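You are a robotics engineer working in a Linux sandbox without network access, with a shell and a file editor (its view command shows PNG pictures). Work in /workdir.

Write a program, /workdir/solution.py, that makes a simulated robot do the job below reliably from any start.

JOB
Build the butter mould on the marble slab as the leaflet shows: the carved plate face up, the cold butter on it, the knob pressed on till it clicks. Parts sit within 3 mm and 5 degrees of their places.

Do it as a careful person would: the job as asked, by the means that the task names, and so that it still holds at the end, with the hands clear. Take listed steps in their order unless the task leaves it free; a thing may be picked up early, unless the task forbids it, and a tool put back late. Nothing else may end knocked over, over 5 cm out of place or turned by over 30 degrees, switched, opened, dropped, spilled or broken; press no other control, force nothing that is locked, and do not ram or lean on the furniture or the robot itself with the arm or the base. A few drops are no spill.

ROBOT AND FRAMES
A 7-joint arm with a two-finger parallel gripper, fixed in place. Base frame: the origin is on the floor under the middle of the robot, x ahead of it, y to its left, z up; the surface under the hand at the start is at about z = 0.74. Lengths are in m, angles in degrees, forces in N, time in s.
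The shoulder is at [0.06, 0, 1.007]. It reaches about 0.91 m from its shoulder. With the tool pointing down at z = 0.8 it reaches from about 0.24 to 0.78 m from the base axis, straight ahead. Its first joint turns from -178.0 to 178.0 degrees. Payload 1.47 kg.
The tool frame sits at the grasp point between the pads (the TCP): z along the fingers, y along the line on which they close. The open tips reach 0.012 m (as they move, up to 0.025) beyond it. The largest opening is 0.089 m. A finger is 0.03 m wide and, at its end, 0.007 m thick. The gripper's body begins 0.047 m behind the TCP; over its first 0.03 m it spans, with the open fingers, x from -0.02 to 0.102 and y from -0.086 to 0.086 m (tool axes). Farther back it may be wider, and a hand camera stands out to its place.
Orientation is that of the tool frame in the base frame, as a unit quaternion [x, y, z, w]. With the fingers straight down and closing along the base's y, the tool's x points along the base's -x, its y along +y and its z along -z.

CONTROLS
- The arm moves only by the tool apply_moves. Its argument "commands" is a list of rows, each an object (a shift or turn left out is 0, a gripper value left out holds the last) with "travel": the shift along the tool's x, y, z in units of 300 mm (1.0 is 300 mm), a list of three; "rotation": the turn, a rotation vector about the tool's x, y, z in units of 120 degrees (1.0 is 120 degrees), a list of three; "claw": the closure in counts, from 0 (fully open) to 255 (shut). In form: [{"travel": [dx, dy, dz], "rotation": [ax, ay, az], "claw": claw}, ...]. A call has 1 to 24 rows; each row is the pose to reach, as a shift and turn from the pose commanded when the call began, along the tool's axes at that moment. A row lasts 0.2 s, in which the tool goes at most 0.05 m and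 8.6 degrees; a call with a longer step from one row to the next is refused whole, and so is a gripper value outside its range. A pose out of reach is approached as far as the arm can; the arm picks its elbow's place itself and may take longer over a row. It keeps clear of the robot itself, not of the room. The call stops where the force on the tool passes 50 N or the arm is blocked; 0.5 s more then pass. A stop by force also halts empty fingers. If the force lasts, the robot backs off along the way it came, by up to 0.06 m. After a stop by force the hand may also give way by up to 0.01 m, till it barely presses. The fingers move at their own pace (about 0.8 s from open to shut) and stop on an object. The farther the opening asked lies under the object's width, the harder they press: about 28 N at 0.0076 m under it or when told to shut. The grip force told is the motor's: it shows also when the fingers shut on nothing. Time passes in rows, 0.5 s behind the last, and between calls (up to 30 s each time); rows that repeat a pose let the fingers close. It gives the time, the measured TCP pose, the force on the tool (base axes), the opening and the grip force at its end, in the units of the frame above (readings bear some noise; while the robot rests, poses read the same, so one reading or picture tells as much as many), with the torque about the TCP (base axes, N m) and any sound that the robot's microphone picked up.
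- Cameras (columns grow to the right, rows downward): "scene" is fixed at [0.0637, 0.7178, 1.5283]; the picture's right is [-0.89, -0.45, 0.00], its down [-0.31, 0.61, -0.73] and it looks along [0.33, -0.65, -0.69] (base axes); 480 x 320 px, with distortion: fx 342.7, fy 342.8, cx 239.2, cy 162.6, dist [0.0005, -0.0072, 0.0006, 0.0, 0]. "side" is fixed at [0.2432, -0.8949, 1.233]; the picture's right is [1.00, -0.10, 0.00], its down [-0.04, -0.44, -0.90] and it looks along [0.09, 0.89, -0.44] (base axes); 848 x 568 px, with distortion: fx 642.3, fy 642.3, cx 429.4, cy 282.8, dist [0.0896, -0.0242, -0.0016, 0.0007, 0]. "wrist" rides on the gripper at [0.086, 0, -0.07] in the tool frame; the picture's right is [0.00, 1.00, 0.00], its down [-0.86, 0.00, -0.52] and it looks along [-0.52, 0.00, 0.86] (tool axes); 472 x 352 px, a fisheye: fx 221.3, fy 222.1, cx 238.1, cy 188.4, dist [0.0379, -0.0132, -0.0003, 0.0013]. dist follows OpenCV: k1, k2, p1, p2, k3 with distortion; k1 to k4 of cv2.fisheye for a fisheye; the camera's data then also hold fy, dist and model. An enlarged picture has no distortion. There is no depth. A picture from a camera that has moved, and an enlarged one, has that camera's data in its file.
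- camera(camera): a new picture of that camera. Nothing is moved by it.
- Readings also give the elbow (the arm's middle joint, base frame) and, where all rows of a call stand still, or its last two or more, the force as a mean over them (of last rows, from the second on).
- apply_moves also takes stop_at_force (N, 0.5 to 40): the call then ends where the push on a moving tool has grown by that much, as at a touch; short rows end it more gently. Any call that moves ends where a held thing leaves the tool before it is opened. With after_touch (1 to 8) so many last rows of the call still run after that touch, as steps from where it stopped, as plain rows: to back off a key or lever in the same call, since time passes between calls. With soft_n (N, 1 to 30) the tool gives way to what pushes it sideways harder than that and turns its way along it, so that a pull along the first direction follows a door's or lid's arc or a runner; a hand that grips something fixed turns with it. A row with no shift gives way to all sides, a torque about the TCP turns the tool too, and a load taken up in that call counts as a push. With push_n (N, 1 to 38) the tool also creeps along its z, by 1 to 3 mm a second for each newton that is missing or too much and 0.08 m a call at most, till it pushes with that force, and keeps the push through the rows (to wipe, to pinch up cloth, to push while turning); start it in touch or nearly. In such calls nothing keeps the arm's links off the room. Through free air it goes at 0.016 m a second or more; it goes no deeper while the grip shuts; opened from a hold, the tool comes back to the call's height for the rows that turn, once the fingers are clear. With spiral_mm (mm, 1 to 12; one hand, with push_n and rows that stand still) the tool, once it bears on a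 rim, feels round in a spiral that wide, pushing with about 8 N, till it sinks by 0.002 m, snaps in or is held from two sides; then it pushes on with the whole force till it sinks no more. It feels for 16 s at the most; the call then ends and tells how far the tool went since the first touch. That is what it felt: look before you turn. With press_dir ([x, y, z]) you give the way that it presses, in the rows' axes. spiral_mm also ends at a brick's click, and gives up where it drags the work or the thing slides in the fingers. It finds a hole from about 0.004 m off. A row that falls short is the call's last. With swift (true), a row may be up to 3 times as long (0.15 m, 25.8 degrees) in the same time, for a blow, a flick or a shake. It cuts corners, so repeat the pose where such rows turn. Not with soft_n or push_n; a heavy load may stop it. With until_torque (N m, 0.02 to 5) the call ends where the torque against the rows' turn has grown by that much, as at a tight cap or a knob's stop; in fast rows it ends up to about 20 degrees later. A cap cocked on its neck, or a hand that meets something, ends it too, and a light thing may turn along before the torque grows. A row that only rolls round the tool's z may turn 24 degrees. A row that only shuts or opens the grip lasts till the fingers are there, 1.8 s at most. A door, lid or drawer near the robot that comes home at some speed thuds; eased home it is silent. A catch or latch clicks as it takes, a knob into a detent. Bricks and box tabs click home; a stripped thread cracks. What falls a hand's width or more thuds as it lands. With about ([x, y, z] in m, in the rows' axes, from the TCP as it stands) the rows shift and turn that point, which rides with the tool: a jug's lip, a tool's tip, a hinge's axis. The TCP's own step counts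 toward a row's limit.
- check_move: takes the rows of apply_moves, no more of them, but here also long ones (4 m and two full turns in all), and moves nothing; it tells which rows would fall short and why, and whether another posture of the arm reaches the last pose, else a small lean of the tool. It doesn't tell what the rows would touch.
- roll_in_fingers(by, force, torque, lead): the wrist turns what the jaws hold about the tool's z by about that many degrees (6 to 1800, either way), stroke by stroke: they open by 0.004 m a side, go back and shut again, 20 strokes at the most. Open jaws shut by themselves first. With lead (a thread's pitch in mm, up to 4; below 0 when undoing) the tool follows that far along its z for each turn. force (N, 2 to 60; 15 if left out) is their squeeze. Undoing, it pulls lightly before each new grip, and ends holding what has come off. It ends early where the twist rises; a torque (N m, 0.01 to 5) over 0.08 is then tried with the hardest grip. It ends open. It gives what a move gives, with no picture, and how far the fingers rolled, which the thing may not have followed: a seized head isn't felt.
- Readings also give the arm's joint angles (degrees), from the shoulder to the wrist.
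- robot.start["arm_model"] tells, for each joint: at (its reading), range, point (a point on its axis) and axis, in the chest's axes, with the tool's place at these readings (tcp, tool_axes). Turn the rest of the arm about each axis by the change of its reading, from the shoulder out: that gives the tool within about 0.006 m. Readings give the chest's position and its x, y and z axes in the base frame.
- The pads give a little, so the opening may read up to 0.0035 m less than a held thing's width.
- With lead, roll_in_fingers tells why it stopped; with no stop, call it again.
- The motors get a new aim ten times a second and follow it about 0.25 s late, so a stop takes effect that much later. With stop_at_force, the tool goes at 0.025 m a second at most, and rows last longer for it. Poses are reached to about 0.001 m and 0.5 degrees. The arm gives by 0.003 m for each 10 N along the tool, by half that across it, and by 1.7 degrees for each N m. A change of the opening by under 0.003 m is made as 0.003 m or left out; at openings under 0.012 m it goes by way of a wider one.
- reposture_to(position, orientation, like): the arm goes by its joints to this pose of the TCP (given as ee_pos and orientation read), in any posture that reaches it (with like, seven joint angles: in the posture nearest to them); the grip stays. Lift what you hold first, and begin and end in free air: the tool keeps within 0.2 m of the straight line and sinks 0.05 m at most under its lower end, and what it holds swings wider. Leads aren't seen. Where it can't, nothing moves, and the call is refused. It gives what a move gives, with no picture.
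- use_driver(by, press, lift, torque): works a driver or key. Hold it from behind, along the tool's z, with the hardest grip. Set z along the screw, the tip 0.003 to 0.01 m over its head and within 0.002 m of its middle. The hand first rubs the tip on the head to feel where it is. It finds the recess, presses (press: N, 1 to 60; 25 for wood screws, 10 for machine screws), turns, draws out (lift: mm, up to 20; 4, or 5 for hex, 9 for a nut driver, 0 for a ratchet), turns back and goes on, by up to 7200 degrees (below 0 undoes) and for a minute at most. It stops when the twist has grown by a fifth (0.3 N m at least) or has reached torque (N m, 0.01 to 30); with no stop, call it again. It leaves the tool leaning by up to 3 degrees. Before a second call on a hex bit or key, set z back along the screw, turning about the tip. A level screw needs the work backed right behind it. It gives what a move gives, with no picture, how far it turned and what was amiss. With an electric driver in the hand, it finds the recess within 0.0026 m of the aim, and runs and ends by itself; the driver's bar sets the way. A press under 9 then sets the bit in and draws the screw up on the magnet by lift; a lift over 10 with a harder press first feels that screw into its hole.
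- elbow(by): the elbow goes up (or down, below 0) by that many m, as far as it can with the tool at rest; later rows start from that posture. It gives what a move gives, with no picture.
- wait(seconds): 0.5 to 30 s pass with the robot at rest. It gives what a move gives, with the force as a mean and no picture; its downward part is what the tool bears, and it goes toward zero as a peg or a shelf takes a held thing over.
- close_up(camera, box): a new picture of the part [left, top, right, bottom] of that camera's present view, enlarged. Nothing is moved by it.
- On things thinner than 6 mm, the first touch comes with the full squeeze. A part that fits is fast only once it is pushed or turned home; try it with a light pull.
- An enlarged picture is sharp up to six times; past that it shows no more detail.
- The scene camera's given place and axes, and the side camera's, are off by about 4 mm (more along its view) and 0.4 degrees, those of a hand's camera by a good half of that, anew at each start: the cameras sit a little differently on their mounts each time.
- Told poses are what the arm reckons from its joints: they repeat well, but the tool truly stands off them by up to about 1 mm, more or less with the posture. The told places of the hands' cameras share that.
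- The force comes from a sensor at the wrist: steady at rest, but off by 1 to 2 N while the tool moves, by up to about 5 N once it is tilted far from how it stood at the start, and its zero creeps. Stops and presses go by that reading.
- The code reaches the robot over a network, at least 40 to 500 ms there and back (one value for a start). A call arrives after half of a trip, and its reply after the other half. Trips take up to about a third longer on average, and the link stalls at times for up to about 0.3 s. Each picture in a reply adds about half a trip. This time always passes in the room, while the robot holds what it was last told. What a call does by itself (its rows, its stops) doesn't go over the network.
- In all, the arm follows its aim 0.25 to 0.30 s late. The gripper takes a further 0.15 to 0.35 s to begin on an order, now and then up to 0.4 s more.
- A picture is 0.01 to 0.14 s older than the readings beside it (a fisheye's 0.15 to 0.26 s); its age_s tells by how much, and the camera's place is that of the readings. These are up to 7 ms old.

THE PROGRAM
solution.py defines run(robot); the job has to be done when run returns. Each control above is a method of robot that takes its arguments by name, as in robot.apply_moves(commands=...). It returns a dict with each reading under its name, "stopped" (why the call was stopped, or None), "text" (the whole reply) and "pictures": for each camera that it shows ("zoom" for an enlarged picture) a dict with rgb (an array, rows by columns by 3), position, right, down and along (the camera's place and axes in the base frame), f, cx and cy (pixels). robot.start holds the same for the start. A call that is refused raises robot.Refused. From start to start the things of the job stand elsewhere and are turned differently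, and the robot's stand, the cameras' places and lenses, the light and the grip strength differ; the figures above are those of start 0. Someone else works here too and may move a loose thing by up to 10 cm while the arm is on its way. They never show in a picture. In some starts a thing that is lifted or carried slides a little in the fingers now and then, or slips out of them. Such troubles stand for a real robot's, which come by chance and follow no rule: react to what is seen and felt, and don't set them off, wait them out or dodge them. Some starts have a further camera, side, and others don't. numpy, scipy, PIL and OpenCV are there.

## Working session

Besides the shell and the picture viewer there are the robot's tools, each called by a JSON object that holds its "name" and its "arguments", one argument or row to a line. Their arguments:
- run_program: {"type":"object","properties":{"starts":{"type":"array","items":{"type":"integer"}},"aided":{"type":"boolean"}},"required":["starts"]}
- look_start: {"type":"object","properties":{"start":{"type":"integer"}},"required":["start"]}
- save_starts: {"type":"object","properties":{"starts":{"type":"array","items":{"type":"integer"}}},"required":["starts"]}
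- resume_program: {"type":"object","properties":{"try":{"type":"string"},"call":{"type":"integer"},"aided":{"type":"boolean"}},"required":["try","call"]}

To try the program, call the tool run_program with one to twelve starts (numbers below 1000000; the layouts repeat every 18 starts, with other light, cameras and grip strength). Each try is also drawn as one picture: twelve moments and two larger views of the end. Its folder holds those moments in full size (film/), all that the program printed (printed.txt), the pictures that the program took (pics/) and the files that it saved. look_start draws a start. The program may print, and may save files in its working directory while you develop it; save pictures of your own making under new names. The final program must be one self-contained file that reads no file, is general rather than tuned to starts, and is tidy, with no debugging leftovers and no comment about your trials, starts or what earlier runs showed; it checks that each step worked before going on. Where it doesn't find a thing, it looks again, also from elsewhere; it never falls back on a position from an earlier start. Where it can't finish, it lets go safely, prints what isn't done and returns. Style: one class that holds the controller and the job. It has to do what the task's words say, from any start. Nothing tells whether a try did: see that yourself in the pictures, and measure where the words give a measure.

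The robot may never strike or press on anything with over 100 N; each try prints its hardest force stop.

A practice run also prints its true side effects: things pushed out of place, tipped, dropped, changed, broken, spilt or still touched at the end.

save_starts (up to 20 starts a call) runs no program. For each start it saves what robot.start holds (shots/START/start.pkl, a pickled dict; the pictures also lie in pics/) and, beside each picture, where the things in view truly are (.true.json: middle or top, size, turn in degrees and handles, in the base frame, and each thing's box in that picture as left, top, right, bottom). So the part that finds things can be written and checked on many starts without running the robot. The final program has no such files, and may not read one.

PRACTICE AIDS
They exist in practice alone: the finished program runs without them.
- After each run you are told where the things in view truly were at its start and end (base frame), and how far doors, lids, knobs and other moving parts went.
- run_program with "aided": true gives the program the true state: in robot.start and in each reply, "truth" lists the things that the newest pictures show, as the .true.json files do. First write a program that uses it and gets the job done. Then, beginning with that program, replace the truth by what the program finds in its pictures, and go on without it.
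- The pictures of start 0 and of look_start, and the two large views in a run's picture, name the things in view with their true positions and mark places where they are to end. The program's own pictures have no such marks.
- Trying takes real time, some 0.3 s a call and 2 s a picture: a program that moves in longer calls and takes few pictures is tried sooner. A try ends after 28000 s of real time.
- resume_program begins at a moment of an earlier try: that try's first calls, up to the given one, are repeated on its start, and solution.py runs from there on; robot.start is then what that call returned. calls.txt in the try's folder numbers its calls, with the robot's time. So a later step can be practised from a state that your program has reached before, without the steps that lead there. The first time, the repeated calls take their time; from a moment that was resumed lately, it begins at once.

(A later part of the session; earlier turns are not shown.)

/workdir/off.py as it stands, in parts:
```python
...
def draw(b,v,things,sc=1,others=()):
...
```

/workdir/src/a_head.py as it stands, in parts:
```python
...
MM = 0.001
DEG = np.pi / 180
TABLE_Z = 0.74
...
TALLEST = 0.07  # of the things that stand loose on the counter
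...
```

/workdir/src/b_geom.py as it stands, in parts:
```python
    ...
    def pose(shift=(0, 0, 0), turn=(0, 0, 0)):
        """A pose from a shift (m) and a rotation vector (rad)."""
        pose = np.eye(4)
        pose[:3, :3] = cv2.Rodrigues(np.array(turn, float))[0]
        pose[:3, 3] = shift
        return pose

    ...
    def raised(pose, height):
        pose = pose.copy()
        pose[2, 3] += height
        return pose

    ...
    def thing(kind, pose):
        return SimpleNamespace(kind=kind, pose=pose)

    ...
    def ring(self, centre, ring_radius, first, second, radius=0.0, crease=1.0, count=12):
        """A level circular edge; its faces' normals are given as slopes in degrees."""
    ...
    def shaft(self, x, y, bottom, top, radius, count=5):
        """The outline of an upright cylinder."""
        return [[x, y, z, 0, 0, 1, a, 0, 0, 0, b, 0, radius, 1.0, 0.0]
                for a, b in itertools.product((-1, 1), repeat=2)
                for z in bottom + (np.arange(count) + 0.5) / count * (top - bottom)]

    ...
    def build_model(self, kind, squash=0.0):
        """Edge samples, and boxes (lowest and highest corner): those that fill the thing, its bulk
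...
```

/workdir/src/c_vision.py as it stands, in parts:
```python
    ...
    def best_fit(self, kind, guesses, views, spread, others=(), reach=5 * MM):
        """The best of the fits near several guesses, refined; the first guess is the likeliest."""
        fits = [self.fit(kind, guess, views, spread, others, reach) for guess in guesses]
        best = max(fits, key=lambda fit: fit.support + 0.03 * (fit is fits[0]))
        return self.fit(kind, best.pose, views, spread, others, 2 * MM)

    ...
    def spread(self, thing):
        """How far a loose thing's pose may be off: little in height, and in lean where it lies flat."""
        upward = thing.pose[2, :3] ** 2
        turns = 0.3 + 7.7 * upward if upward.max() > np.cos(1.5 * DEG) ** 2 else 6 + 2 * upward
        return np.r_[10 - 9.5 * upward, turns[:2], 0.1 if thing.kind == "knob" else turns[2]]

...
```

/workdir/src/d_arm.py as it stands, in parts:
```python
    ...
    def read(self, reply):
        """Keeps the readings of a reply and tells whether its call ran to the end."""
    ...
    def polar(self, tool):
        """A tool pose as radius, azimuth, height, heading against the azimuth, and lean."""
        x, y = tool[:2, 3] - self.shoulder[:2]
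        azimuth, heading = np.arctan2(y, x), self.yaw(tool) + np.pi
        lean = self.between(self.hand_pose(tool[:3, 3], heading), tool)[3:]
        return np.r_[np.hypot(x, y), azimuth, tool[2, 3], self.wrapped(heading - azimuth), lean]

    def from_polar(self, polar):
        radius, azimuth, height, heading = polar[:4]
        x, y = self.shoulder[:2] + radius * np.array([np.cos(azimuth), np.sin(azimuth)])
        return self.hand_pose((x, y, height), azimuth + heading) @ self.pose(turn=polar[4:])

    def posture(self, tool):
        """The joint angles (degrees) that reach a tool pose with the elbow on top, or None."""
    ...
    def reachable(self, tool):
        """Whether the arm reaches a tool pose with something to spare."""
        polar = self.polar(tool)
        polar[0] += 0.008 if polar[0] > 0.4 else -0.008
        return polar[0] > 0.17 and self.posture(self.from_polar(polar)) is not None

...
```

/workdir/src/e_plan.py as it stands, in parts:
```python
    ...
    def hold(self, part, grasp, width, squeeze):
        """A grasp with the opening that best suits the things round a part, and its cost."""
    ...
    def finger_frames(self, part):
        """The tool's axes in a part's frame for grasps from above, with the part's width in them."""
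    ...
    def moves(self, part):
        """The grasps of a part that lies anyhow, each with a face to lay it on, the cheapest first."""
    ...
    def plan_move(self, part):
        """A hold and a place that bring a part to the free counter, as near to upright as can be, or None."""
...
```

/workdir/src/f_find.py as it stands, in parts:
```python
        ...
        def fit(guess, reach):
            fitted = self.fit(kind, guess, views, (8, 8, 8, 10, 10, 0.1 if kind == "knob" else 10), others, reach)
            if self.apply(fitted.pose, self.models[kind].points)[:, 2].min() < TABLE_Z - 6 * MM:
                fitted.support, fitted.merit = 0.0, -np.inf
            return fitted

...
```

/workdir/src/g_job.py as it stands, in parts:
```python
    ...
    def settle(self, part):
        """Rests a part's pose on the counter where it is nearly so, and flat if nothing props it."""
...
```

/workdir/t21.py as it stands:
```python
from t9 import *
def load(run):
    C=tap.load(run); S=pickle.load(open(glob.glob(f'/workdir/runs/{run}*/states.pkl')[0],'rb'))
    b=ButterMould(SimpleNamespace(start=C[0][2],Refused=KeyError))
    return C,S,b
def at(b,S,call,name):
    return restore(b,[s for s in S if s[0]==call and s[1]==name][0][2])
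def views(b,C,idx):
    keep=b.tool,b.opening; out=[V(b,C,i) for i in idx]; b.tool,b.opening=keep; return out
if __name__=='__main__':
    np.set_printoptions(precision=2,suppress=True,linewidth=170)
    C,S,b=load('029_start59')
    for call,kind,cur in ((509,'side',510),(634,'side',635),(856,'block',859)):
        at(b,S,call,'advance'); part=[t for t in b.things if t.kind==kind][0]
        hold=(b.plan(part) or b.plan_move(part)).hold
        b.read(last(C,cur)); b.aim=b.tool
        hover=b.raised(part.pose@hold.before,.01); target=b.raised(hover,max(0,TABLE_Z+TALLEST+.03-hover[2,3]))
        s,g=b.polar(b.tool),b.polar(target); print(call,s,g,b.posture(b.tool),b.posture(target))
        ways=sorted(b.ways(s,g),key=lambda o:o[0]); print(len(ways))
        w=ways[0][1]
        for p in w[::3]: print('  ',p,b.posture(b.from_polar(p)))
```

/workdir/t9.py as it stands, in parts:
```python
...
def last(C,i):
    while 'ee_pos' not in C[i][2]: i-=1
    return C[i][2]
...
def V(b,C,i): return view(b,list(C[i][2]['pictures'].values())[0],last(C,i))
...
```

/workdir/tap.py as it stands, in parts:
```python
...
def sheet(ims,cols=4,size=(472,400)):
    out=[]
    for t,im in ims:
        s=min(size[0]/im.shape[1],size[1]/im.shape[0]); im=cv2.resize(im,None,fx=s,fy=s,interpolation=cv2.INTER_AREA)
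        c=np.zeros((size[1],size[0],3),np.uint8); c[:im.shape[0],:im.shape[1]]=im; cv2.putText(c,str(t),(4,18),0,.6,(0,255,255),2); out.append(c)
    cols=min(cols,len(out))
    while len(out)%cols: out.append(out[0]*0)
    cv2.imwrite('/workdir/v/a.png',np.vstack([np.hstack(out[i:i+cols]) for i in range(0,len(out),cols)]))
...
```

View /workdir/v/a.png

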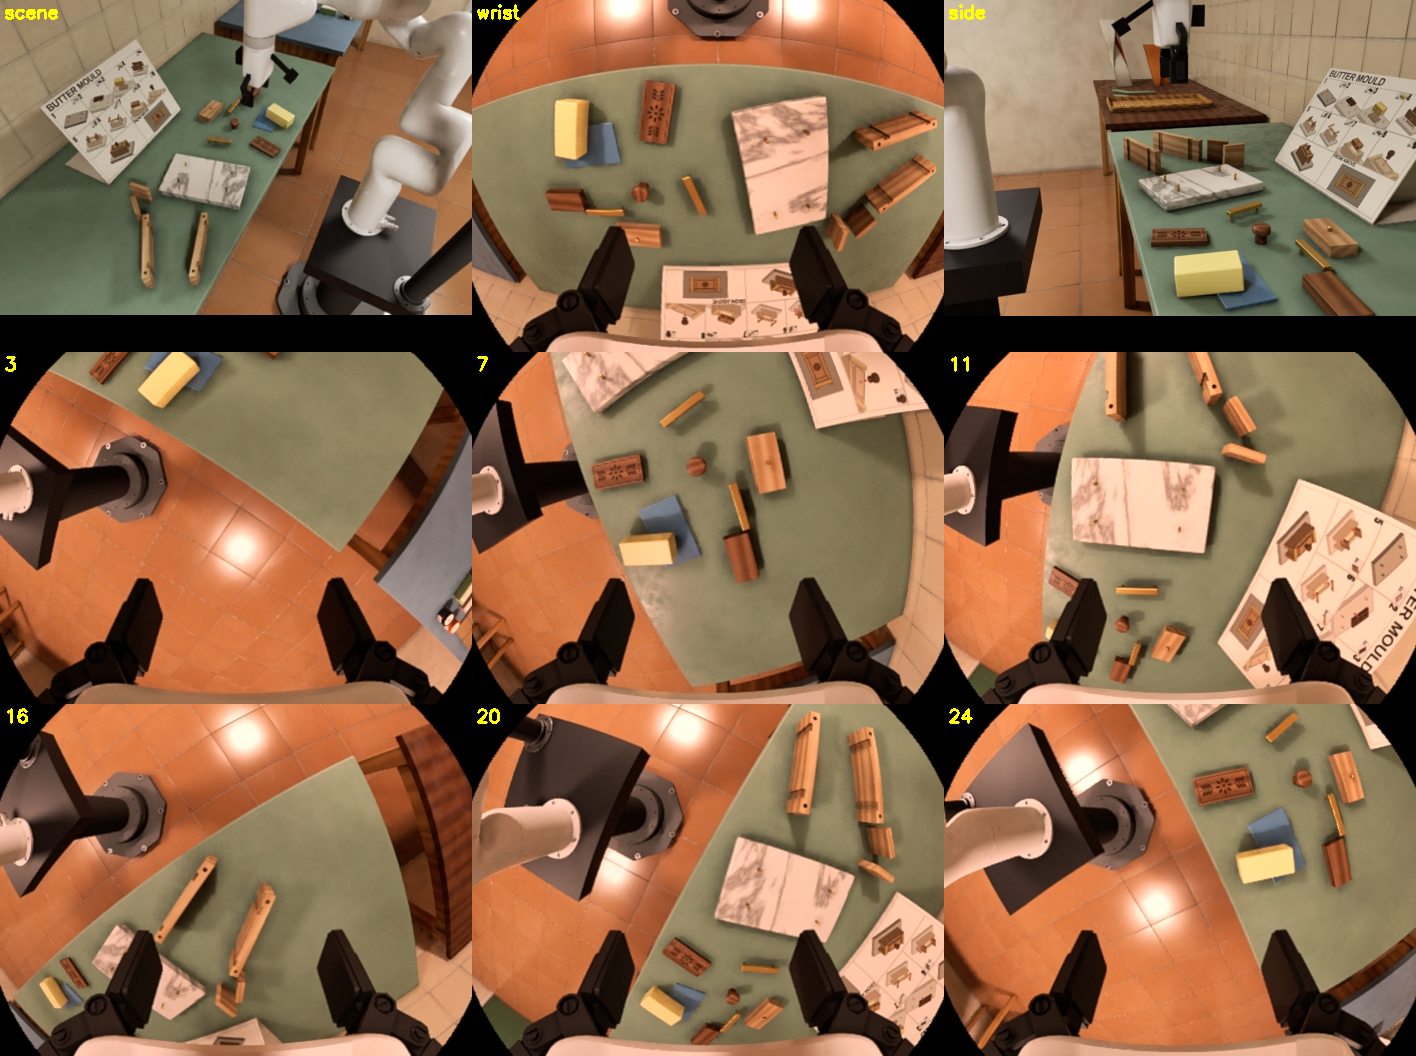

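```bash
cd /workdir && cat > t47.py <<'EOF'
import pickle,glob,cv2,numpy as np,os
np.set_printoptions(precision=2,suppress=True,linewidth=190)
def tints(s):
    l=np.log(s+4); return l[...,:2]-l[...,1:]
def greenest(rgb):
    s=rgb[::3,::3].reshape(-1,3).astype(np.float32); n=len(s); s=s[s[:,1]>40]
    g=tints(s)@(-1,0.7); m=g>np.percentile(g,90)-0.06
    return np.median(s[m],axis=0),m.sum()/n
seen=set(); R={'wrist':[],'scene':[],'side':[]}; P={}
for d in sorted(glob.glob('runs/*')):
    st=int(d.split('start')[1])
    if st in seen or not os.path.exists(d+'/tap.pkl'): continue
    C=pickle.load(open(d+'/tap.pkl','rb'))
    if 'scene' not in C[0][2].get('pictures',{}): continue
    seen.add(st)
    dec=lambda p:cv2.imdecode(p['rgb'],1)
    for k,p in C[0][2]['pictures'].items():
        c,f=greenest(dec(p)); R[k].append([st,*tints(c),c[1],f])
    c0,_=greenest(dec(C[0][2]['pictures']['wrist'])); dev=[]
    for n,kw,r in C[1:120]:
        if n=='camera':
            c,f=greenest(dec(r['pictures']['wrist'])); dev.append([*(tints(c)-tints(c0)),np.log(c[1]/c0[1]),f])
    if dev: P[st]=np.array(dev)
for k,v in R.items():
    v=np.array(v); print(k,len(v),'min',v.min(0),'max',v.max(0),'mean',v.mean(0),'sd',v.std(0))
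v=np.array(R['wrist']); print(v[v[:,1].argsort()][[0,1,2,-4,-3,-2,-1]]); print(v[v[:,2].argsort()][[0,1,2,-3,-2,-1]])
A=np.vstack(list(P.values())); print(np.percentile(A,[0,1,10,50,90,99,100],axis=0))
EOF
python3 t47.py
```

```text
wrist 55 min [ 2.   -0.21  0.1  90.    0.22] max [107.     0.09   0.32 160.     0.45] mean [ 79.07  -0.13   0.22 115.65   0.37] sd [18.67  0.04  0.05 13.39  0.05]
scene 55 min [ 2.   -0.22  0.14 81.    0.18] max [107.    -0.07   0.3  139.     0.36] mean [ 79.07  -0.13   0.23 110.6    0.29] sd [18.67  0.03  0.04 12.01  0.04]
side 55 min [ 2.   -0.21  0.13 85.    0.13] max [107.    -0.03   0.3  147.     0.3 ] mean [ 79.07  -0.13   0.23 113.69   0.23] sd [18.67  0.04  0.04 14.58  0.03]
[[ 78.    -0.21   0.1  148.     0.4 ]
 [101.    -0.2    0.2  120.     0.4 ]
 [ 64.    -0.19   0.2  106.     0.3 ]
 [ 60.    -0.08   0.24 120.     0.38]
 [ 63.    -0.08   0.28  90.     0.38]
 [ 80.    -0.07   0.26 122.     0.42]
 [103.     0.09   0.32 119.     0.37]]
[[ 89.    -0.18   0.1  120.     0.31]
 [ 78.    -0.21   0.1  148.     0.4 ]
 [ 79.    -0.18   0.11 118.     0.42]
 [ 81.    -0.12   0.28 110.     0.39]
 [ 99.    -0.11   0.3  113.     0.44]
 [103.     0.09   0.32 119.     0.37]]
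[[-0.02 -0.04 -0.74  0.12]
 [-0.01 -0.03 -0.29  0.14]
 [-0.01 -0.01 -0.1   0.19]
 [ 0.    0.    0.05  0.28]
 [ 0.02  0.02  0.17  0.36]
 [ 0.09  0.13  0.26  0.5 ]
 [ 0.27  0.32  0.35  0.65]]
```

```bash
cd /workdir && grep -v "member\|  review" runs/035_start105/log.txt | sed -n '/PLAN side/,$p' | cut -c1-190 | head -48; echo;  grep -v "member\|  review" runs/035_start106/log.txt | sed -n '/PLAN staple/,$p' | cut -c1-190 | head -40
```

```text
 129 PLAN side 0.0267 [0.00 0.00 72.19 180.00 0.00 0.00] 0.036 0 0
 134 refit side 0.931 [0.04 0.18 -0.16 -0.02 -0.05 0.09]
 136 refit side 0.931 [0.31 0.16 -0.16 -0.01 -0.03 0.00]
 140 grip 18 10.8
 141 held 0.893 [0.10 0.55 -0.31 0.02 0.08 0.06]
 146 held 0.923 [-0.97 0.24 -0.46 0.14 0.68 -0.21]
 146 mould 0.904 [0.58 0.12 -0.15 -0.02 0.05 -0.10]
 149 stopped stopped in row 3: the force on the tool changed by [0.4917, 0.0527, 0.8537] [-0.4, 0.1, -1.4]
 149 lowered 7.5 1.02 16.9 [-0.4, 0.1, -1.4]
 150 lowered 7.5 0.61 7.15 [0.1, 0.0, -0.7]
 154 mould 0.883 [-0.33 -0.54 -0.12 -0.03 -0.01 0.05]
 154 inspect side 0.907 [0.21 -0.28 -0.39 0.06 0.08 0.12]
 154 BUILT side 0.479 -0.387 False
 154 PLAN side 0.225 [0.00 0.00 72.19 180.00 0.00 0.00] 0.036 1 0
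 159 refit side 0.932 [0.70 0.92 -0.13 -0.02 -0.05 0.19]
 161 refit side 0.929 [-0.32 -0.56 -0.25 -0.00 -0.07 0.01]
 165 grip 18 11.4
 166 held 0.901 [0.26 0.45 0.13 -0.01 0.06 0.11]
 168 INTERRUPTED the side slipped out of the fingers
 187 locate side 0.38/-5 0.38/-11 0.31/-63 0.81/295 0.81/294 0.81/295 0.81/293 0.73/151 0.69/168 0.62/150 0.67/158
 195 elbow [-7.0, 6.6, 46.1, 126.1, -6.4, 49.5, -127.1] None
 196 located side 0.922 717 [459.05 279.70 748.46] [-0.00 -1.00 0.00]
 196 MOVE side 41.1 [-1.44 -18.78 33.00 -87.75 -23.51 23.51] 0.084 [1.00 0.00 0.00] [358.50 286.42]
 200 refit side 0.9 [-0.09 0.47 0.25 0.01 0.06 -0.07]
 202 refit side 0.0394 [-7.08 -0.02 9.15 0.00 0.99 -0.00]
 202 INTERRUPTED the side is not where it was
 221 locate side 0.19/-144 0.37/-22 0.25/-119 0.84/344 0.84/344 0.84/343 0.84/345 0.85/344 0.63/145 0.63/142 0.52/83
 227 elbow [21.9, 28.3, 21.8, 94.9, -11.8, 59.0, -35.0] None
 230 located side 0.944 822 [504.98 340.93 748.64] [-0.00 -1.00 0.00]
 230 MOVE side 60.1 [-0.00 -12.69 33.00 -90.00 0.00 -0.00] 0.084 [0.00 -1.00 0.00] [426.50 321.42]
 234 refit side 0.906 [-0.17 0.32 -0.06 0.00 0.06 -0.09]
 236 refit side 0.876 [0.34 0.39 0.00 0.01 -0.00 -0.06]
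 240 grip 65.9 19.2
 241 held 0.91 [0.27 0.29 0.67 0.01 0.03 0.02]
 245 held 0.944 [-0.02 0.00 -0.04 0.00 -0.03 0.04]
 247 stopped stopped in row 7: the force on the tool changed by [0.4105, 0.3502, 0.7613] [-0.5, -0.4, -0.1]
 247 put down [0.50 0.74 0.58 0.12 -0.12 -0.11] [-0.5, -0.4, -0.1]
 250 refit side 0.89 [0.01 0.18 0.21 0.01 -0.18 0.01]
 250 MOVE side 39.4 [-1.44 -18.78 33.00 -87.75 -23.51 23.51] 0.084 [1.00 0.00 0.00] [358.50 286.42]
 253 refit side 0.895 [0.16 0.51 -0.50 -0.00 0.02 -0.10]
 255 refit side 0.912 [-0.20 0.50 0.54 -0.00 -0.02 0.04]
 259 grip 65.9 21.2
 260 held 0.908 [-0.10 0.81 0.35 -0.02 -0.12 0.07]
 265 held 0.915 [-0.06 0.01 0.31 -0.13 -0.03 -0.00]
 267 stopped stopped in row 7: the force on the tool changed by [0.3588, 0.3239, 0.8302] [0.0, 0.2, 0.2]
 267 put down [0.13 0.45 0.28 -0.12 -0.10 -0.12] [0.0, 0.2, 0.2]
 270 refit side 0.919 [0.09 0.47 -0.34 -0.11 -0.14 0.12]
 270 MOVE side 7.33 [6.95 0.00 66.23 -0.00 -135.00 -0.00] 0.036 [0.00 0.00 1.00] [375.00 350.00]

 191 PLAN staple 0.0273 [0.00 0.00 37.12 180.00 0.00 0.00] 0.032 1 0
 196 refit staple 0.93 [-0.50 -1.43 -0.08 -0.00 -0.01 -0.18]
 198 refit staple 0.00383 [-0.96 -3.44 0.00 -0.00 0.00 0.90]
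 198 INTERRUPTED the staple is not where it was
 208 elbow [-19.7, 32.0, -24.9, 77.7, 13.5, 73.1, 122.8] None
 209 locate staple 0.00/-128 0.81/151 0.79/144 0.83/158 0.86/169 0.83/158 0.80/140 0.83/157 0.85/167 0.85/155 0.86/169
 217 located staple 0.934 432 [686.30 -411.60 752.89] [-0.00 -0.01 -1.00]
 217 PLAN staple 0.749 [-0.00 -0.00 37.12 0.00 180.00 0.00] 0.032 1 0
 221 refit staple 0.932 [-0.54 -0.61 -0.09 0.00 0.01 0.24]
 223 refit staple 0.932 [-0.31 -0.15 -0.04 0.00 -0.03 -0.12]
 227 grip 14.1 9.7
 228 held 0.848 [0.06 -0.31 0.10 0.00 -0.25 0.01]
 233 held 0.87 [0.11 0.01 -0.27 0.00 -0.31 -0.23]
 233 mould 0.857 [0.03 -0.43 0.90 0.02 0.03 -0.03]
 236 lowered 5.5 0.3 5.12 [-0.4, -0.6, -0.2]
 240 mould 0.854 [0.16 0.03 -0.15 0.02 0.03 0.08]
 240 inspect staple 0.933 [-0.11 -0.08 1.10 -0.00 -0.08 0.19]
 240 BUILT staple 0.218 1.1 False
cpu 52
```

```bash
cd /workdir && grep -v "member\|  review" runs/035_start105/log.txt | sed -n '/ 270 MOVE/,$p' | cut -c1-190 | head -24; cat > t48.py <<'EOF'
from t21 import *
np.set_printoptions(precision=2,suppress=True,linewidth=190)
C,S,b=load('035_start105'); b.tied=1
at(b,S,270,'rearrange'); b.read(last(C,270)); print(b.shoulder, b.polar(b.tool))
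part=[t for t in b.things if t.kind=='side'][0]; print(b.mmdeg(part.pose))
plan=b.plan_move(part); hold=plan.hold
hover=b.raised(part.pose@hold.before,.01); target=b.raised(hover,max(0,TABLE_Z+TALLEST+.03-hover[2,3]))
print(b.polar(target),b.posture(target),b.polar(part.pose@hold.grasp),b.posture(part.pose@hold.grasp))
b.opening=hold.opening
s,g=b.polar(b.tool),b.polar(target)
ways=sorted(b.ways(s,g),key=lambda o:o[0]); print(len(ways))
w=ways[0][1]
for p in [*w[::3],w[-1]]: print('  ',p,b.posture(b.from_polar(p)))
EOF
python3 t48.py
```

```text
 270 MOVE side 7.33 [6.95 0.00 66.23 -0.00 -135.00 -0.00] 0.036 [0.00 0.00 1.00] [375.00 350.00]
 271 no route [0.41 0.37 0.88]
 271 INTERRUPTED the way to the side is not free
 281 MOVE side 7.33 [6.95 0.00 66.23 -0.00 -135.00 -0.00] 0.036 [0.00 0.00 1.00] [375.00 350.00]
 282 no route [0.41 0.37 0.88]
 282 INTERRUPTED the way to the side is not free
 291 MOVE side 7.33 [6.95 0.00 66.23 -0.00 -135.00 -0.00] 0.036 [0.00 0.00 1.00] [375.00 350.00]
 292 no route [0.41 0.37 0.88]
 292 INTERRUPTED the way to the side is not free
 301 MOVE side 7.33 [6.95 0.00 66.23 -0.00 -135.00 -0.00] 0.036 [0.00 0.00 1.00] [375.00 350.00]
 302 no route [0.41 0.37 0.88]
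 302 INTERRUPTED the way to the side is not free
 311 MOVE side 7.33 [6.95 0.00 66.23 -0.00 -135.00 -0.00] 0.036 [0.00 0.00 1.00] [375.00 350.00]
 312 no route [0.41 0.37 0.88]
 312 INTERRUPTED the way to the side is not free
 321 MOVE side 7.33 [6.95 0.00 66.23 -0.00 -135.00 -0.00] 0.036 [0.00 0.00 1.00] [375.00 350.00]
 322 no route [0.41 0.37 0.88]
 322 INTERRUPTED the way to the side is not free
 331 MOVE side 7.33 [6.95 0.00 66.23 -0.00 -135.00 -0.00] 0.036 [0.00 0.00 1.00] [375.00 350.00]
 332 no route [0.41 0.37 0.88]
 332 INTERRUPTED the way to the side is not free
 341 MOVE side 7.33 [6.95 0.00 66.23 -0.00 -135.00 -0.00] 0.036 [0.00 0.00 1.00] [375.00 350.00]
 342 no route [0.41 0.37 0.88]
 342 INTERRUPTED the way to the side is not free
[0.06 0.   1.01] [ 0.43  0.91  0.85 -1.43  0.    1.05  0.  ]
[358.73 285.89 831.09 -90.96 -52.27 -90.63]
[ 0.51  0.82  0.88  0.23  0.   -0.79 -0.  ] [ 50.59  58.88   0.    44.41  -7.59 121.23 -10.62] [ 0.48  0.8   0.84  0.24  0.   -0.79 -0.  ] [ 49.87  49.16   0.    69.09  -7.29 106.34  -9.24]
40
   [ 0.43  0.91  0.85 -1.43  0.    1.05  0.  ] [ 77.59  19.02   0.   126.25 -59.02  74.57 145.85]
   [ 0.44  0.93  0.85 -1.32  0.    0.9   0.  ] [ 74.85  13.03   0.   130.9  -60.59  63.65 139.49]
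   [ 0.45  0.95  0.85 -1.2   0.    0.76  0.  ] [ 70.95   8.53   0.   133.91 -60.08  52.7  130.41]
   [ 0.46  0.96  0.85 -1.09  0.    0.62  0.  ] [ 66.49   6.09   0.   135.21 -55.91  42.5  117.66]
   [ 0.48  0.97  0.86 -0.97  0.    0.48  0.  ] [ 62.48   5.48   0.   134.64 -45.52  35.04  99.34]
   [ 0.49  0.98  0.85 -0.85  0.    0.34  0.  ] [ 59.67   7.53   0.   132.22 -30.23  31.59  77.3 ]
   [ 0.5   0.97  0.85 -0.73  0.    0.2   0.  ] [ 57.84  10.67   0.   126.92 -13.73  34.78  54.55]
   [ 0.52  0.96  0.85 -0.6   0.    0.06  0.  ] [ 55.81  15.16   0.   118.81  -2.63  43.24  36.82]
   [ 0.52  0.95  0.85 -0.47  0.   -0.08  0.  ] [ 53.59  20.9    0.   108.76   2.69  54.56  24.41]
   [ 0.53  0.93  0.85 -0.33  0.   -0.22 -0.  ] [51.65 27.5   0.   97.48  4.28 67.25 15.48]
   [ 0.53  0.91  0.85 -0.2   0.   -0.36 -0.  ] [50.3  35.03  0.   85.45  3.62 80.15  8.43]
   [ 0.53  0.88  0.89 -0.06  0.   -0.51 -0.  ] [49.64 41.08  0.   70.16  1.38 97.68  2.41]
   [ 0.52  0.85  0.93  0.08  0.   -0.65 -0.  ] [ 49.79  49.53   0.    51.22  -2.36 116.24  -4.05]
   [ 0.51  0.82  0.94  0.23  0.   -0.79 -0.  ] None
   [ 0.51  0.82  0.94  0.23  0.   -0.79 -0.  ] None
```

{"name": "save_starts", "arguments": {
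  "starts": [1000,1001,1002,1003,1004,1005,1006,1007,1008,1009,1010,1011,1012,1013,1014,1015,1016,1017,1018,1019]
}}

```text
shots/1000: start.pkl, pics/000_scene.true.json, pics/000_wrist.true.json, pics/000_side.true.json
shots/1001: start.pkl, pics/000_scene.true.json, pics/000_wrist.true.json, pics/000_side.true.json
shots/1002: start.pkl, pics/000_scene.true.json, pics/000_wrist.true.json, pics/000_side.true.json
shots/1003: start.pkl, pics/000_scene.true.json, pics/000_wrist.true.json, pics/000_side.true.json
shots/1004: start.pkl, pics/000_scene.true.json, pics/000_wrist.true.json, pics/000_side.true.json
shots/1005: start.pkl, pics/000_scene.true.json, pics/000_wrist.true.json, pics/000_side.true.json
shots/1006: start.pkl, pics/000_scene.true.json, pics/000_wrist.true.json, pics/000_side.true.json
shots/1007: start.pkl, pics/000_scene.true.json, pics/000_wrist.true.json, pics/000_side.true.json
shots/1008: start.pkl, pics/000_scene.true.json, pics/000_wrist.true.json, pics/000_side.true.json
shots/1009: start.pkl, pics/000_scene.true.json, pics/000_wrist.true.json, pics/000_side.true.json
shots/1010: start.pkl, pics/000_scene.true.json, pics/000_wrist.true.json, pics/000_side.true.json
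shots/1011: start.pkl, pics/000_scene.true.json, pics/000_wrist.true.json, pics/000_side.true.json
shots/1012: start.pkl, pics/000_scene.true.json, pics/000_wrist.true.json, pics/000_side.true.json
shots/1013: start.pkl, pics/000_scene.true.json, pics/000_wrist.true.json, pics/000_side.true.json
shots/1014: start.pkl, pics/000_scene.true.json, pics/000_wrist.true.json, pics/000_side.true.json
shots/1015: start.pkl, pics/000_scene.true.json, pics/000_wrist.true.json, pics/000_side.true.json
shots/1016: start.pkl, pics/000_scene.true.json, pics/000_wrist.true.json, pics/000_side.true.json
shots/1017: start.pkl, pics/000_scene.true.json, pics/000_wrist.true.json, pics/000_side.true.json
shots/1018: start.pkl, pics/000_scene.true.json, pics/000_wrist.true.json, pics/000_side.true.json
shots/1019: start.pkl, pics/000_scene.true.json, pics/000_wrist.true.json, pics/000_side.true.json
```

```bash
cd /workdir && cat > t49.py <<'EOF'
from t21 import *
np.set_printoptions(precision=2,suppress=True,linewidth=190)
C,S,b=load('035_start106'); b.tied=1
at(b,S,240,'rearrange'); b.read(last(C,240)); print(b.shoulder, b.polar(b.tool))
part=[t for t in b.things if t.kind=='staple'][0]; print(b.mmdeg(part.pose), b.polar(part.pose), part.pose)
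print([(t.kind,t.pose[:2,3]) for t in b.things])
F=list(b.finger_frames(part)); print(len(F))
M=list(b.moves(part)); print(len(M))
for m in M[:400:20]:
    tool=part.pose@m.grasp; lifted=b.raised(tool,max(TABLE_Z+TALLEST+0.045-tool[2,3],0.05))
    print(round(m.cost,1),m.face,b.polar(tool),b.reachable(tool),b.reachable(lifted),b.hold(part,m.grasp,m.width,6).cost)
print(b.counter)
for z in (.76,.8,.85,.9):
    print(z,[ (t,max(r for r in np.arange(.5,.95,.005) if b.reachable(b.from_polar([r,0,z,0,0,t*DEG,0]))).round(3)) for t in (0,15,30,45,60)])
EOF
python3 t49.py
```

```text
[0.06 0.   1.01] [ 0.54  0.15  0.89 -1.49 -0.    0.02 -0.  ]
[ 686.18 -411.53  765.39  165.34   69.87    0.54] [ 0.75 -0.58  0.77  1.38 -0.01  0.   -0.  ] [[ 0.7   0.72  0.01  0.69]
 [ 0.72 -0.7  -0.01 -0.41]
 [ 0.    0.01 -1.    0.77]
 [ 0.    0.    0.    1.  ]]
[('leaflet', array([0.82, 0.06])), ('rest', array([ 0.51, -0.26])), ('tile', array([ 0.42, -0.31])), ('block', array([ 0.46, -0.14])), ('knob', array([ 0.6 , -0.09])), ('staple', array([ 0.69, -0.41]))]
0
0
[[ 0.97  0.65]
 [ 0.96  0.84]
 [ 0.3   0.84]
 [ 0.29  0.82]
 [ 0.28  0.79]
 [ 0.27  0.76]
 [ 0.27 -0.63]
 [ 0.28 -0.64]
 [ 0.96 -0.64]
 [ 0.97 -0.63]]Traceback (most recent call last):
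  File "/workdir/t49.py", line 14, in <module>
    print(z,[ (t,max(r for r in np.arange(.5,.95,.005) if b.reachable(b.from_polar([r,0,z,0,0,t*DEG,0]))).round(3)) for t in (0,15,30,45,60)])
                 ~~~^^^^^^^^^^^^^^^^^^^^^^^^^^^^^^^^^^^^^^^^^^^^^^^^^^^^^^^^^^^^^^^^^^^^^^^^^^^^^^^^^^^^^
ValueError: max() iterable argument is empty
```

```bash
cd /workdir && grep -v "member\|  review" runs/035_start104/log.txt | sed -n '/BUILT block/,$p' | cut -c1-170 | head -70; echo; grep -v "member\|  review" runs/035_start102/log.txt | grep -B7 -A4 "not where" | cut -c1-170; grep -c . runs/035_start99/log.txt; grep "survey\|MOVE" runs/035_start99/log.txt | cut -c1-330
```

```text
 257 BUILT block 0.608 0.637 False
 257 PLAN knob 0.0196 [-0.00 0.00 29.75 127.28 127.28 0.00] 0.052 0 270
 263 refit knob 0.694 [0.32 0.10 0.10 -0.00 -0.01 0.00]
 265 refit knob 0.579 [-0.19 -0.05 0.03 -0.02 -0.01 -0.00]
 265 INTERRUPTED the knob is not where it was
 283 locate knob 0.80/87 0.80/89 0.80/88 0.79/87 0.80/88 0.81/90 0.80/89 0.79/87 0.80/89 0.81/90
 289 elbow [46.7, 12.4, -40.4, 118.2, 10.1, 52.5, 35.0] None
 292 elbow [56.7, 11.3, -50.9, 121.1, 11.1, 52.0, 123.4] None
 293 located knob 0.656 210 [558.28 95.94 757.66] [-0.01 -0.01 1.00]
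 293 PLAN knob 0.00493 [-0.00 0.00 29.75 173.87 46.59 0.00] 0.052 0 0
 297 refit knob 0.73 [-0.34 0.80 0.05 -0.02 0.01 0.00]
 299 refit knob 0.591 [0.09 -0.22 0.04 -0.02 0.01 0.00]
 299 INTERRUPTED the knob is not where it was
 313 elbow [38.1, -14.0, -40.9, 127.6, -10.1, 63.5, 47.8] None
 316 elbow [37.2, -12.2, -29.5, 127.8, -6.9, 63.1, -33.3] None
 319 locate knob 0.81/90 0.82/92 0.81/90 0.81/90 0.81/90 0.80/89 0.81/91 0.81/91 0.82/93 0.81/91
 321 elbow [56.9, 10.1, -44.4, 121.2, 8.7, 51.9, -138.0] None
 324 elbow [41.2, 19.1, -30.2, 108.3, 11.6, 55.7, -50.4] None
 327 elbow [47.1, 12.5, -40.9, 118.3, 10.5, 52.5, 34.5] None
 330 elbow [60.3, 12.5, -54.9, 121.0, 13.0, 52.3, 122.1] None
 331 located knob 0.83 211 [558.37 95.79 757.88] [-0.00 -0.00 1.00]
 331 PLAN knob 0.456 [0.00 0.00 29.75 180.00 0.00 0.00] 0.052 0 0
 335 refit knob 0.684 [0.20 0.65 0.06 -0.01 0.02 0.00]
 337 refit knob 0.57 [0.28 -0.06 0.03 -0.02 0.02 0.00]
 337 INTERRUPTED the knob is not where it was
 351 elbow [28.5, -12.3, -32.1, 127.6, -7.4, 63.2, 45.3] None
 356 locate knob 0.80/88 0.80/88 0.79/86 0.78/85 0.79/86 0.79/87 0.78/85 0.79/87 0.78/85 0.78/85
 358 elbow [62.1, 10.7, -49.9, 121.4, 10.5, 51.9, -139.7] None
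 361 elbow [19.5, 16.6, -6.2, 108.7, 2.1, 54.9, -43.6] None
 366 located knob 0.784 210 [558.20 96.00 757.69] [0.01 0.00 1.00]
 366 PLAN knob 0.127 [-0.00 -0.00 29.75 0.00 180.00 0.00] 0.052 0 0
 369 refit knob 0.702 [-0.45 -0.38 0.05 0.01 -0.01 -0.00]
 371 refit knob 0.575 [0.46 -0.55 0.05 0.02 -0.01 0.00]
 371 INTERRUPTED the knob is not where it was
 389 locate knob 0.76/81 0.77/82 0.75/79 0.75/78 0.76/81 0.75/79 0.76/80 0.76/81 0.75/78 0.75/78
 397 elbow [-28.0, 9.5, 43.4, 121.5, -8.6, 51.7, -125.5] None
 398 located knob 0.771 211 [558.24 95.79 757.54] [-0.00 0.00 1.00]
 398 PLAN knob 1 [3.44 0.00 31.60 179.56 -0.00 -12.56] 0.052 0 0
 401 refit knob 0.644 [0.42 0.66 0.05 -0.02 0.02 0.00]
 403 refit knob 0.658 [-0.21 -0.14 0.06 -0.01 0.01 0.00]
 407 grip 33.2 8.1
 408 held 0.87 [0.87 1.09 0.36 0.44 -0.28 -0.00]
 412 held 0.883 [0.15 -0.30 0.58 -0.31 0.18 0.00]
 412 mould 0.848 [1.10 0.27 -0.43 -0.07 0.03 0.08]
 415 stopped stopped in row 5: the force on the tool changed by [0.4301, 0.0024, 0.8749] [-0.5, 1.0, 0.0]
 415 lowered -1.5 0.277 1.67 [-0.5, 1.0, 0.0]
 419 mould 0.801 [-0.55 0.06 0.16 0.03 0.09 -0.01]
 419 inspect knob 0.785 [-0.70 -0.36 1.18 0.03 0.04 -0.03]
 424 stopped stopped in row 5: the force on the tool changed by [0.4298, -0.0005, 0.9021] [0.5, 0.3, 1.4]
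 425 pressed 21 True
 425 pushed
 429 mould 0.796 [-1.20 -0.81 0.46 0.01 -0.11 -0.09]
 429 inspect knob 0.771 [0.42 0.30 0.28 -0.04 0.09 0.03]
 429 BUILT knob 0.423 0.276 True
cpu 123

 275 grip 13.9 18.2
 276 held 0.88 [0.03 0.63 0.33 0.03 -0.32 -0.07]
 277 INTERRUPTED the staple slipped out of the fingers
 287 locate staple 0.82/159 0.76/140 0.82/158 0.82/159 0.81/155 0.82/158 0.80/150 0.82/157 0.79/137 0.82/159 0.80/144
 295 located staple 0.934 397 [624.70 -284.18 752.52] [-0.00 -0.00 -1.00]
 295 MOVE staple 43.5 [-2.83 0.00 -6.92 46.59 0.00 173.87] 0.032 [-1.00 0.00 0.00] [585.00 -232.20]
 298 refit staple 0.0112 [-0.99 2.71 0.00 0.00 0.00 -1.66]
 298 INTERRUPTED the staple is not where it was
 308 locate staple 0.00/-145 0.54/56 0.81/153 0.80/150 0.81/154 0.77/141 0.79/146 0.79/146 0.81/154 0.81/153 0.81/154
 316 located staple 0.922 432 [652.92 -332.31 752.53] [-0.00 0.00 -1.00]
 316 MOVE staple 43.5 [-2.83 0.00 -6.92 46.59 0.00 173.87] 0.032 [-1.00 0.00 0.00] [416.25 -443.87]
 319 refit staple 0.921 [-0.39 0.25 0.02 -0.01 -0.02 -0.17]
210
  36 survey leaflet:0.77@0.821,0.114 butter:0.91@0.316,-0.284 rest:0.88@0.509,-0.259 staple:0.87@0.698,-0.275 end:0.87@0.567,0.427 staple:0.86@0.430,-0.380 tile:0.85@0.387,-0.299 block:0.85@0.536,0.186 knob:0.84@0.402,-0.174 side:0.84@0.479,0.464 plate:0.82@0.603,-0.065 side:0.75@0.657,0.366
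  63 survey leaflet:0.77@0.821,0.114 butter:0.91@0.316,-0.284 end:0.89@0.513,0.295 rest:0.89@0.509,-0.259 staple:0.89@0.699,-0.275 end:0.88@0.567,0.427 block:0.87@0.536,0.186 staple:0.86@0.430,-0.380 tile:0.85@0.387,-0.299 knob:0.84@0.402,-0.173 plate:0.84@0.603,-0.066 side:0.81@0.479,0.465 side:0.74@0.657,0.367
```

```bash
cd /workdir && cat > t50.py <<'EOF'
from t21 import *
import os
np.set_printoptions(precision=2,suppress=True,linewidth=190)
ims=[]
for run,plan,idx in (('035_start104',257,(263,265)),('035_start104',398,(403,)),('035_start101',None,None)):
    C,S,b=load(run); b.tied=1
    if plan is None:
        L=open(f'runs/{run}/log.txt').read(); plan=int(re.findall(r'(\d+) PLAN knob',L)[0]); idx=[int(x) for x in re.findall(r'(\d+) refit knob',L)][-1:]
    at(b,S,plan,'advance'); V(b,C,next(i for i in range(1,20) if C[i][0]=="camera"))
    part=[t for t in b.things if t.kind=='knob'][0]
    for i in idx:
        v=V(b,C,i); b.settle(part); f=b.best_fit('knob',[part.pose],[v],b.spread(part),[],8*MM); part.pose=f.pose
        ims+= [(i,v.picture['rgb'][...,::-1]),(f"{f.support:.2f}",draw(b,v,[f]))]
tap.sheet(ims,cols=4,size=(400,400))
import collections
R=collections.defaultdict(list)
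for f in glob.glob('runs/03[2-9]*/log.txt'):
    for k,s in re.findall(r'refit (\w+) (\S+)',open(f).read()): R['refit '+k].append(float(s))
    for k,s in re.findall(r'inspect (\w+) (\S+)',open(f).read()): R['inspect '+k].append(float(s))
    for k,s in re.findall(r'located (\w+) (\S+)',open(f).read()): R['located '+k].append(float(s))
    for k,s in re.findall(r' (held|mould) (\S+)',open(f).read()):
        if s[0].isdigit(): R[k].append(float(s))
for k in sorted(R): print(k,len(R[k]),np.sort(R[k])[:9],np.median(R[k]))
EOF
python3 t50.py
```

```text
held 814 [0.74 0.74 0.74 0.74 0.75 0.75 0.76 0.77 0.77] 0.885
inspect block 33 [0.87 0.88 0.88 0.88 0.89 0.89 0.89 0.89 0.9 ] 0.907
inspect butter 35 [0.9  0.9  0.91 0.91 0.91 0.91 0.91 0.91 0.92] 0.92
inspect end 72 [0.83 0.85 0.85 0.86 0.87 0.87 0.88 0.88 0.88] 0.9095
inspect knob 66 [0.64 0.65 0.67 0.68 0.69 0.69 0.7  0.7  0.71] 0.762
inspect plate 37 [0.9  0.91 0.91 0.92 0.92 0.92 0.92 0.93 0.93] 0.937
inspect side 69 [0.87 0.88 0.89 0.89 0.89 0.9  0.9  0.9  0.9 ] 0.919
inspect staple 68 [0.84 0.85 0.85 0.85 0.86 0.86 0.86 0.86 0.86] 0.9035
located block 2 [0.89 0.94] 0.9165
located end 5 [0.85 0.86 0.88 0.9  0.94] 0.875
located knob 6 [0.66 0.77 0.78 0.82 0.83 0.86] 0.802
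located plate 3 [0.91 0.94 0.96] 0.945
located side 2 [0.92 0.94] 0.933
located staple 16 [0.78 0.79 0.81 0.82 0.85 0.87 0.89 0.9  0.91] 0.9035
mould 765 [0.69 0.7  0.71 0.73 0.75 0.76 0.76 0.76 0.76] 0.869
refit block 70 [0.92 0.92 0.92 0.93 0.93 0.93 0.93 0.93 0.93] 0.938
refit butter 71 [0.69 0.73 0.82 0.83 0.89 0.9  0.9  0.91 0.91] 0.919
refit end 152 [0.84 0.88 0.89 0.9  0.9  0.9  0.9  0.91 0.91] 0.928
refit knob 81 [0.57 0.57 0.58 0.59 0.62 0.63 0.64 0.66 0.67] 0.762
refit plate 86 [0.22 0.38 0.92 0.92 0.93 0.93 0.93 0.93 0.93] 0.948
refit side 148 [0.04 0.85 0.85 0.86 0.87 0.88 0.88 0.88 0.89] 0.926
refit staple 236 [0.   0.   0.01 0.04 0.16 0.41 0.49 0.81 0.84] 0.926
```

View /workdir/v/a.png

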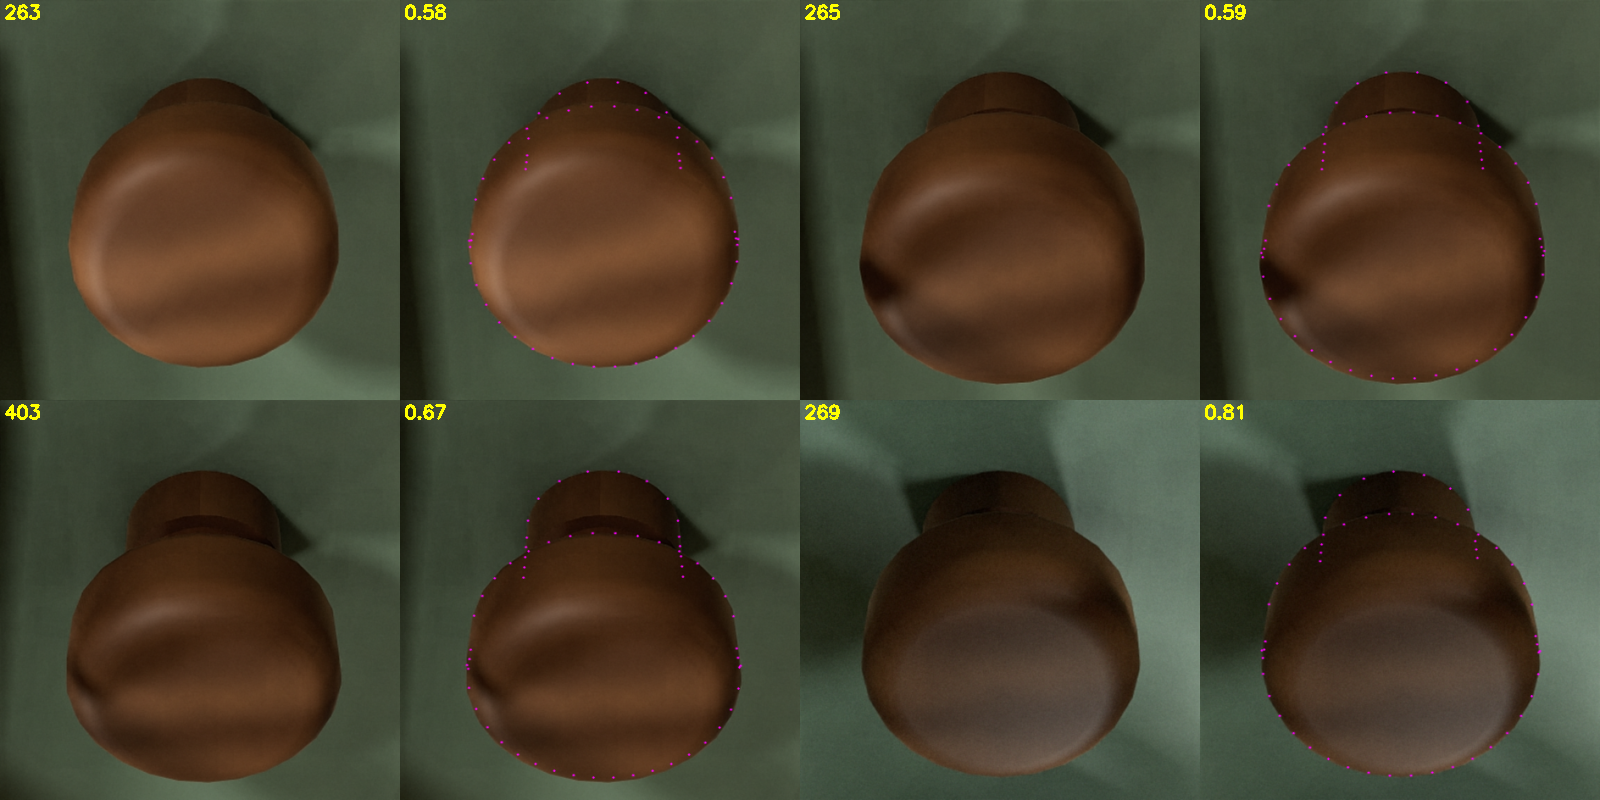

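```bash
cd /workdir && cat > t51.py <<'EOF'
from t21 import *
import os
np.set_printoptions(precision=3,suppress=True,linewidth=190)
D=[]
for d in sorted(glob.glob('runs/033_*')[::2]+glob.glob('runs/035_*')):
    run=os.path.basename(d); L=open(d+'/log.txt').read()
    if 'PLAN knob' not in L: continue
    C,S,b=load(run); b.tied=1
    plan=int(re.findall(r'(\d+) PLAN knob',L)[0]); idx=[int(x) for x in re.findall(r'(\d+) refit knob',L)][:2]
    at(b,S,plan,'advance'); V(b,C,next(i for i in range(1,20) if C[i][0]=="camera"))
    part=[t for t in b.things if t.kind=='knob'][0]
    for i in idx:
        v=V(b,C,i); b.settle(part); f=b.best_fit('knob',[part.pose],[v],b.spread(part),[],8*MM)
        D.append((b.mount_fix,f.pose,v))
pickle.dump([(m,p,v.__dict__) for m,p,v in D],open('knobs.pkl','wb'))
EOF
OMP_NUM_THREADS=1 python3 t51.py; cat > t52.py <<'EOF'
from t21 import *
np.set_printoptions(precision=3,suppress=True,linewidth=190)
b=mk(); D=[(m,p,SimpleNamespace(**v)) for m,p,v in pickle.load(open('knobs.pkl','rb'))]
def model(R=17,rt=6,rb=5,zb=18,zt=34,neck=11,nb=True):
    rows=np.array(b.ring((0,0,zt-rt),R-rt,0,90,rt,0.0,36)+b.ring((0,0,zb+rb),R-rb,-90,0,rb,0.0,36)+b.shaft(0,0,zb+rb,zt-rt,R,3)+b.shaft(0,0,0,11,neck)+b.ring((0,0,0),neck,-90,0,count=16),float)
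    m=b.build_model('knob')
    m.points=rows[:,:3]*MM; m.tangents=rows[:,3:6]; m.first=rows[:,6:9]; m.second=rows[:,9:12]; m.radii=rows[:,12]*MM; m.outline=rows[:,13]; m.crease=rows[:,14]
    if nb: m.boxes=np.array([((-7,-7,0),(7,7,33))]+[((-x,-y,20.5),(x,y,31)) for x,y in 17.5*np.c_[np.cos(np.arange(15,90,15)*DEG),np.sin(np.arange(15,90,15)*DEG)]])*MM
    b.models['knob']=m
def ev(**k):
    model(**k); s=[]
    for m,p,v in D:
        b.mount_fix=m; s.append(b.fit('knob',p,[v],b.spread(b.thing('knob',p)),[],2*MM).support)
    print(k,np.sort(s)[:4],np.mean(s).round(3),flush=True)
ev(nb=False); ev()
for k in ({'rt':5},{'rt':4},{'R':17.3},{'R':16.8},{'rb':4},{'rb':6},{'zb':17},{'zb':19},{'zt':34.5},{'neck':11.4},{'neck':10.6}): ev(**k)
EOF
OMP_NUM_THREADS=1 python3 t52.py
```

```text
{'nb': False} [0.579 0.592 0.693 0.71 ] 0.763
{} [0.623 0.633 0.734 0.755] 0.798
{'rt': 5} [0.757 0.79  0.799 0.8  ] 0.835
{'rt': 4} [0.522 0.543 0.548 0.559] 0.63
{'R': 17.3} [0.668 0.694 0.695 0.702] 0.779
{'R': 16.8} [0.514 0.524 0.53  0.549] 0.633
{'rb': 4} [0.686 0.77  0.786 0.793] 0.827
{'rb': 6} [0.51  0.604 0.605 0.626] 0.686
{'zb': 17} [0.7   0.781 0.783 0.788] 0.821
{'zb': 19} [0.472 0.601 0.603 0.622] 0.677
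{'zt': 34.5} [0.793 0.811 0.814 0.82 ] 0.846
{'neck': 11.4} [0.56  0.678 0.693 0.693] 0.76
{'neck': 10.6} [0.595 0.602 0.609 0.613] 0.716
```

```bash
cd /workdir && sed -i '/^ev(nb=False)/,$d' t52.py && cat >> t52.py <<'EOF'
for k in ({'rt':5,'rb':4},{'rt':5,'zb':17},{'rt':5.5,'zb':17.5},{'rt':5.5,'rb':4.5},{'zt':34.5,'zb':17.5},{'rt':5.5,'zb':17.5,'R':17.1},{'rt':5.5,'zb':17,'rb':5.5,'R':17.1},{'rt':5,'zb':17.5,'rb':5},{'rt':5.5,'zb':17,'rb':5}): ev(**k)
EOF
OMP_NUM_THREADS=1 python3 t52.py
```

```text
{'rt': 5, 'rb': 4} [0.644 0.706 0.707 0.711] 0.771
{'rt': 5, 'zb': 17} [0.638 0.681 0.692 0.695] 0.747
{'rt': 5.5, 'zb': 17.5} [0.785 0.813 0.813 0.813] 0.841
{'rt': 5.5, 'rb': 4.5} [0.794 0.814 0.816 0.818] 0.844
{'zt': 34.5, 'zb': 17.5} [0.765 0.78  0.803 0.803] 0.833
{'rt': 5.5, 'zb': 17.5, 'R': 17.1} [0.7   0.704 0.766 0.777] 0.813
{'rt': 5.5, 'zb': 17, 'rb': 5.5, 'R': 17.1} [0.693 0.725 0.744 0.762] 0.805
{'rt': 5, 'zb': 17.5, 'rb': 5} [0.681 0.736 0.741 0.75 ] 0.806
{'rt': 5.5, 'zb': 17, 'rb': 5} [0.756 0.767 0.769 0.771] 0.811
```

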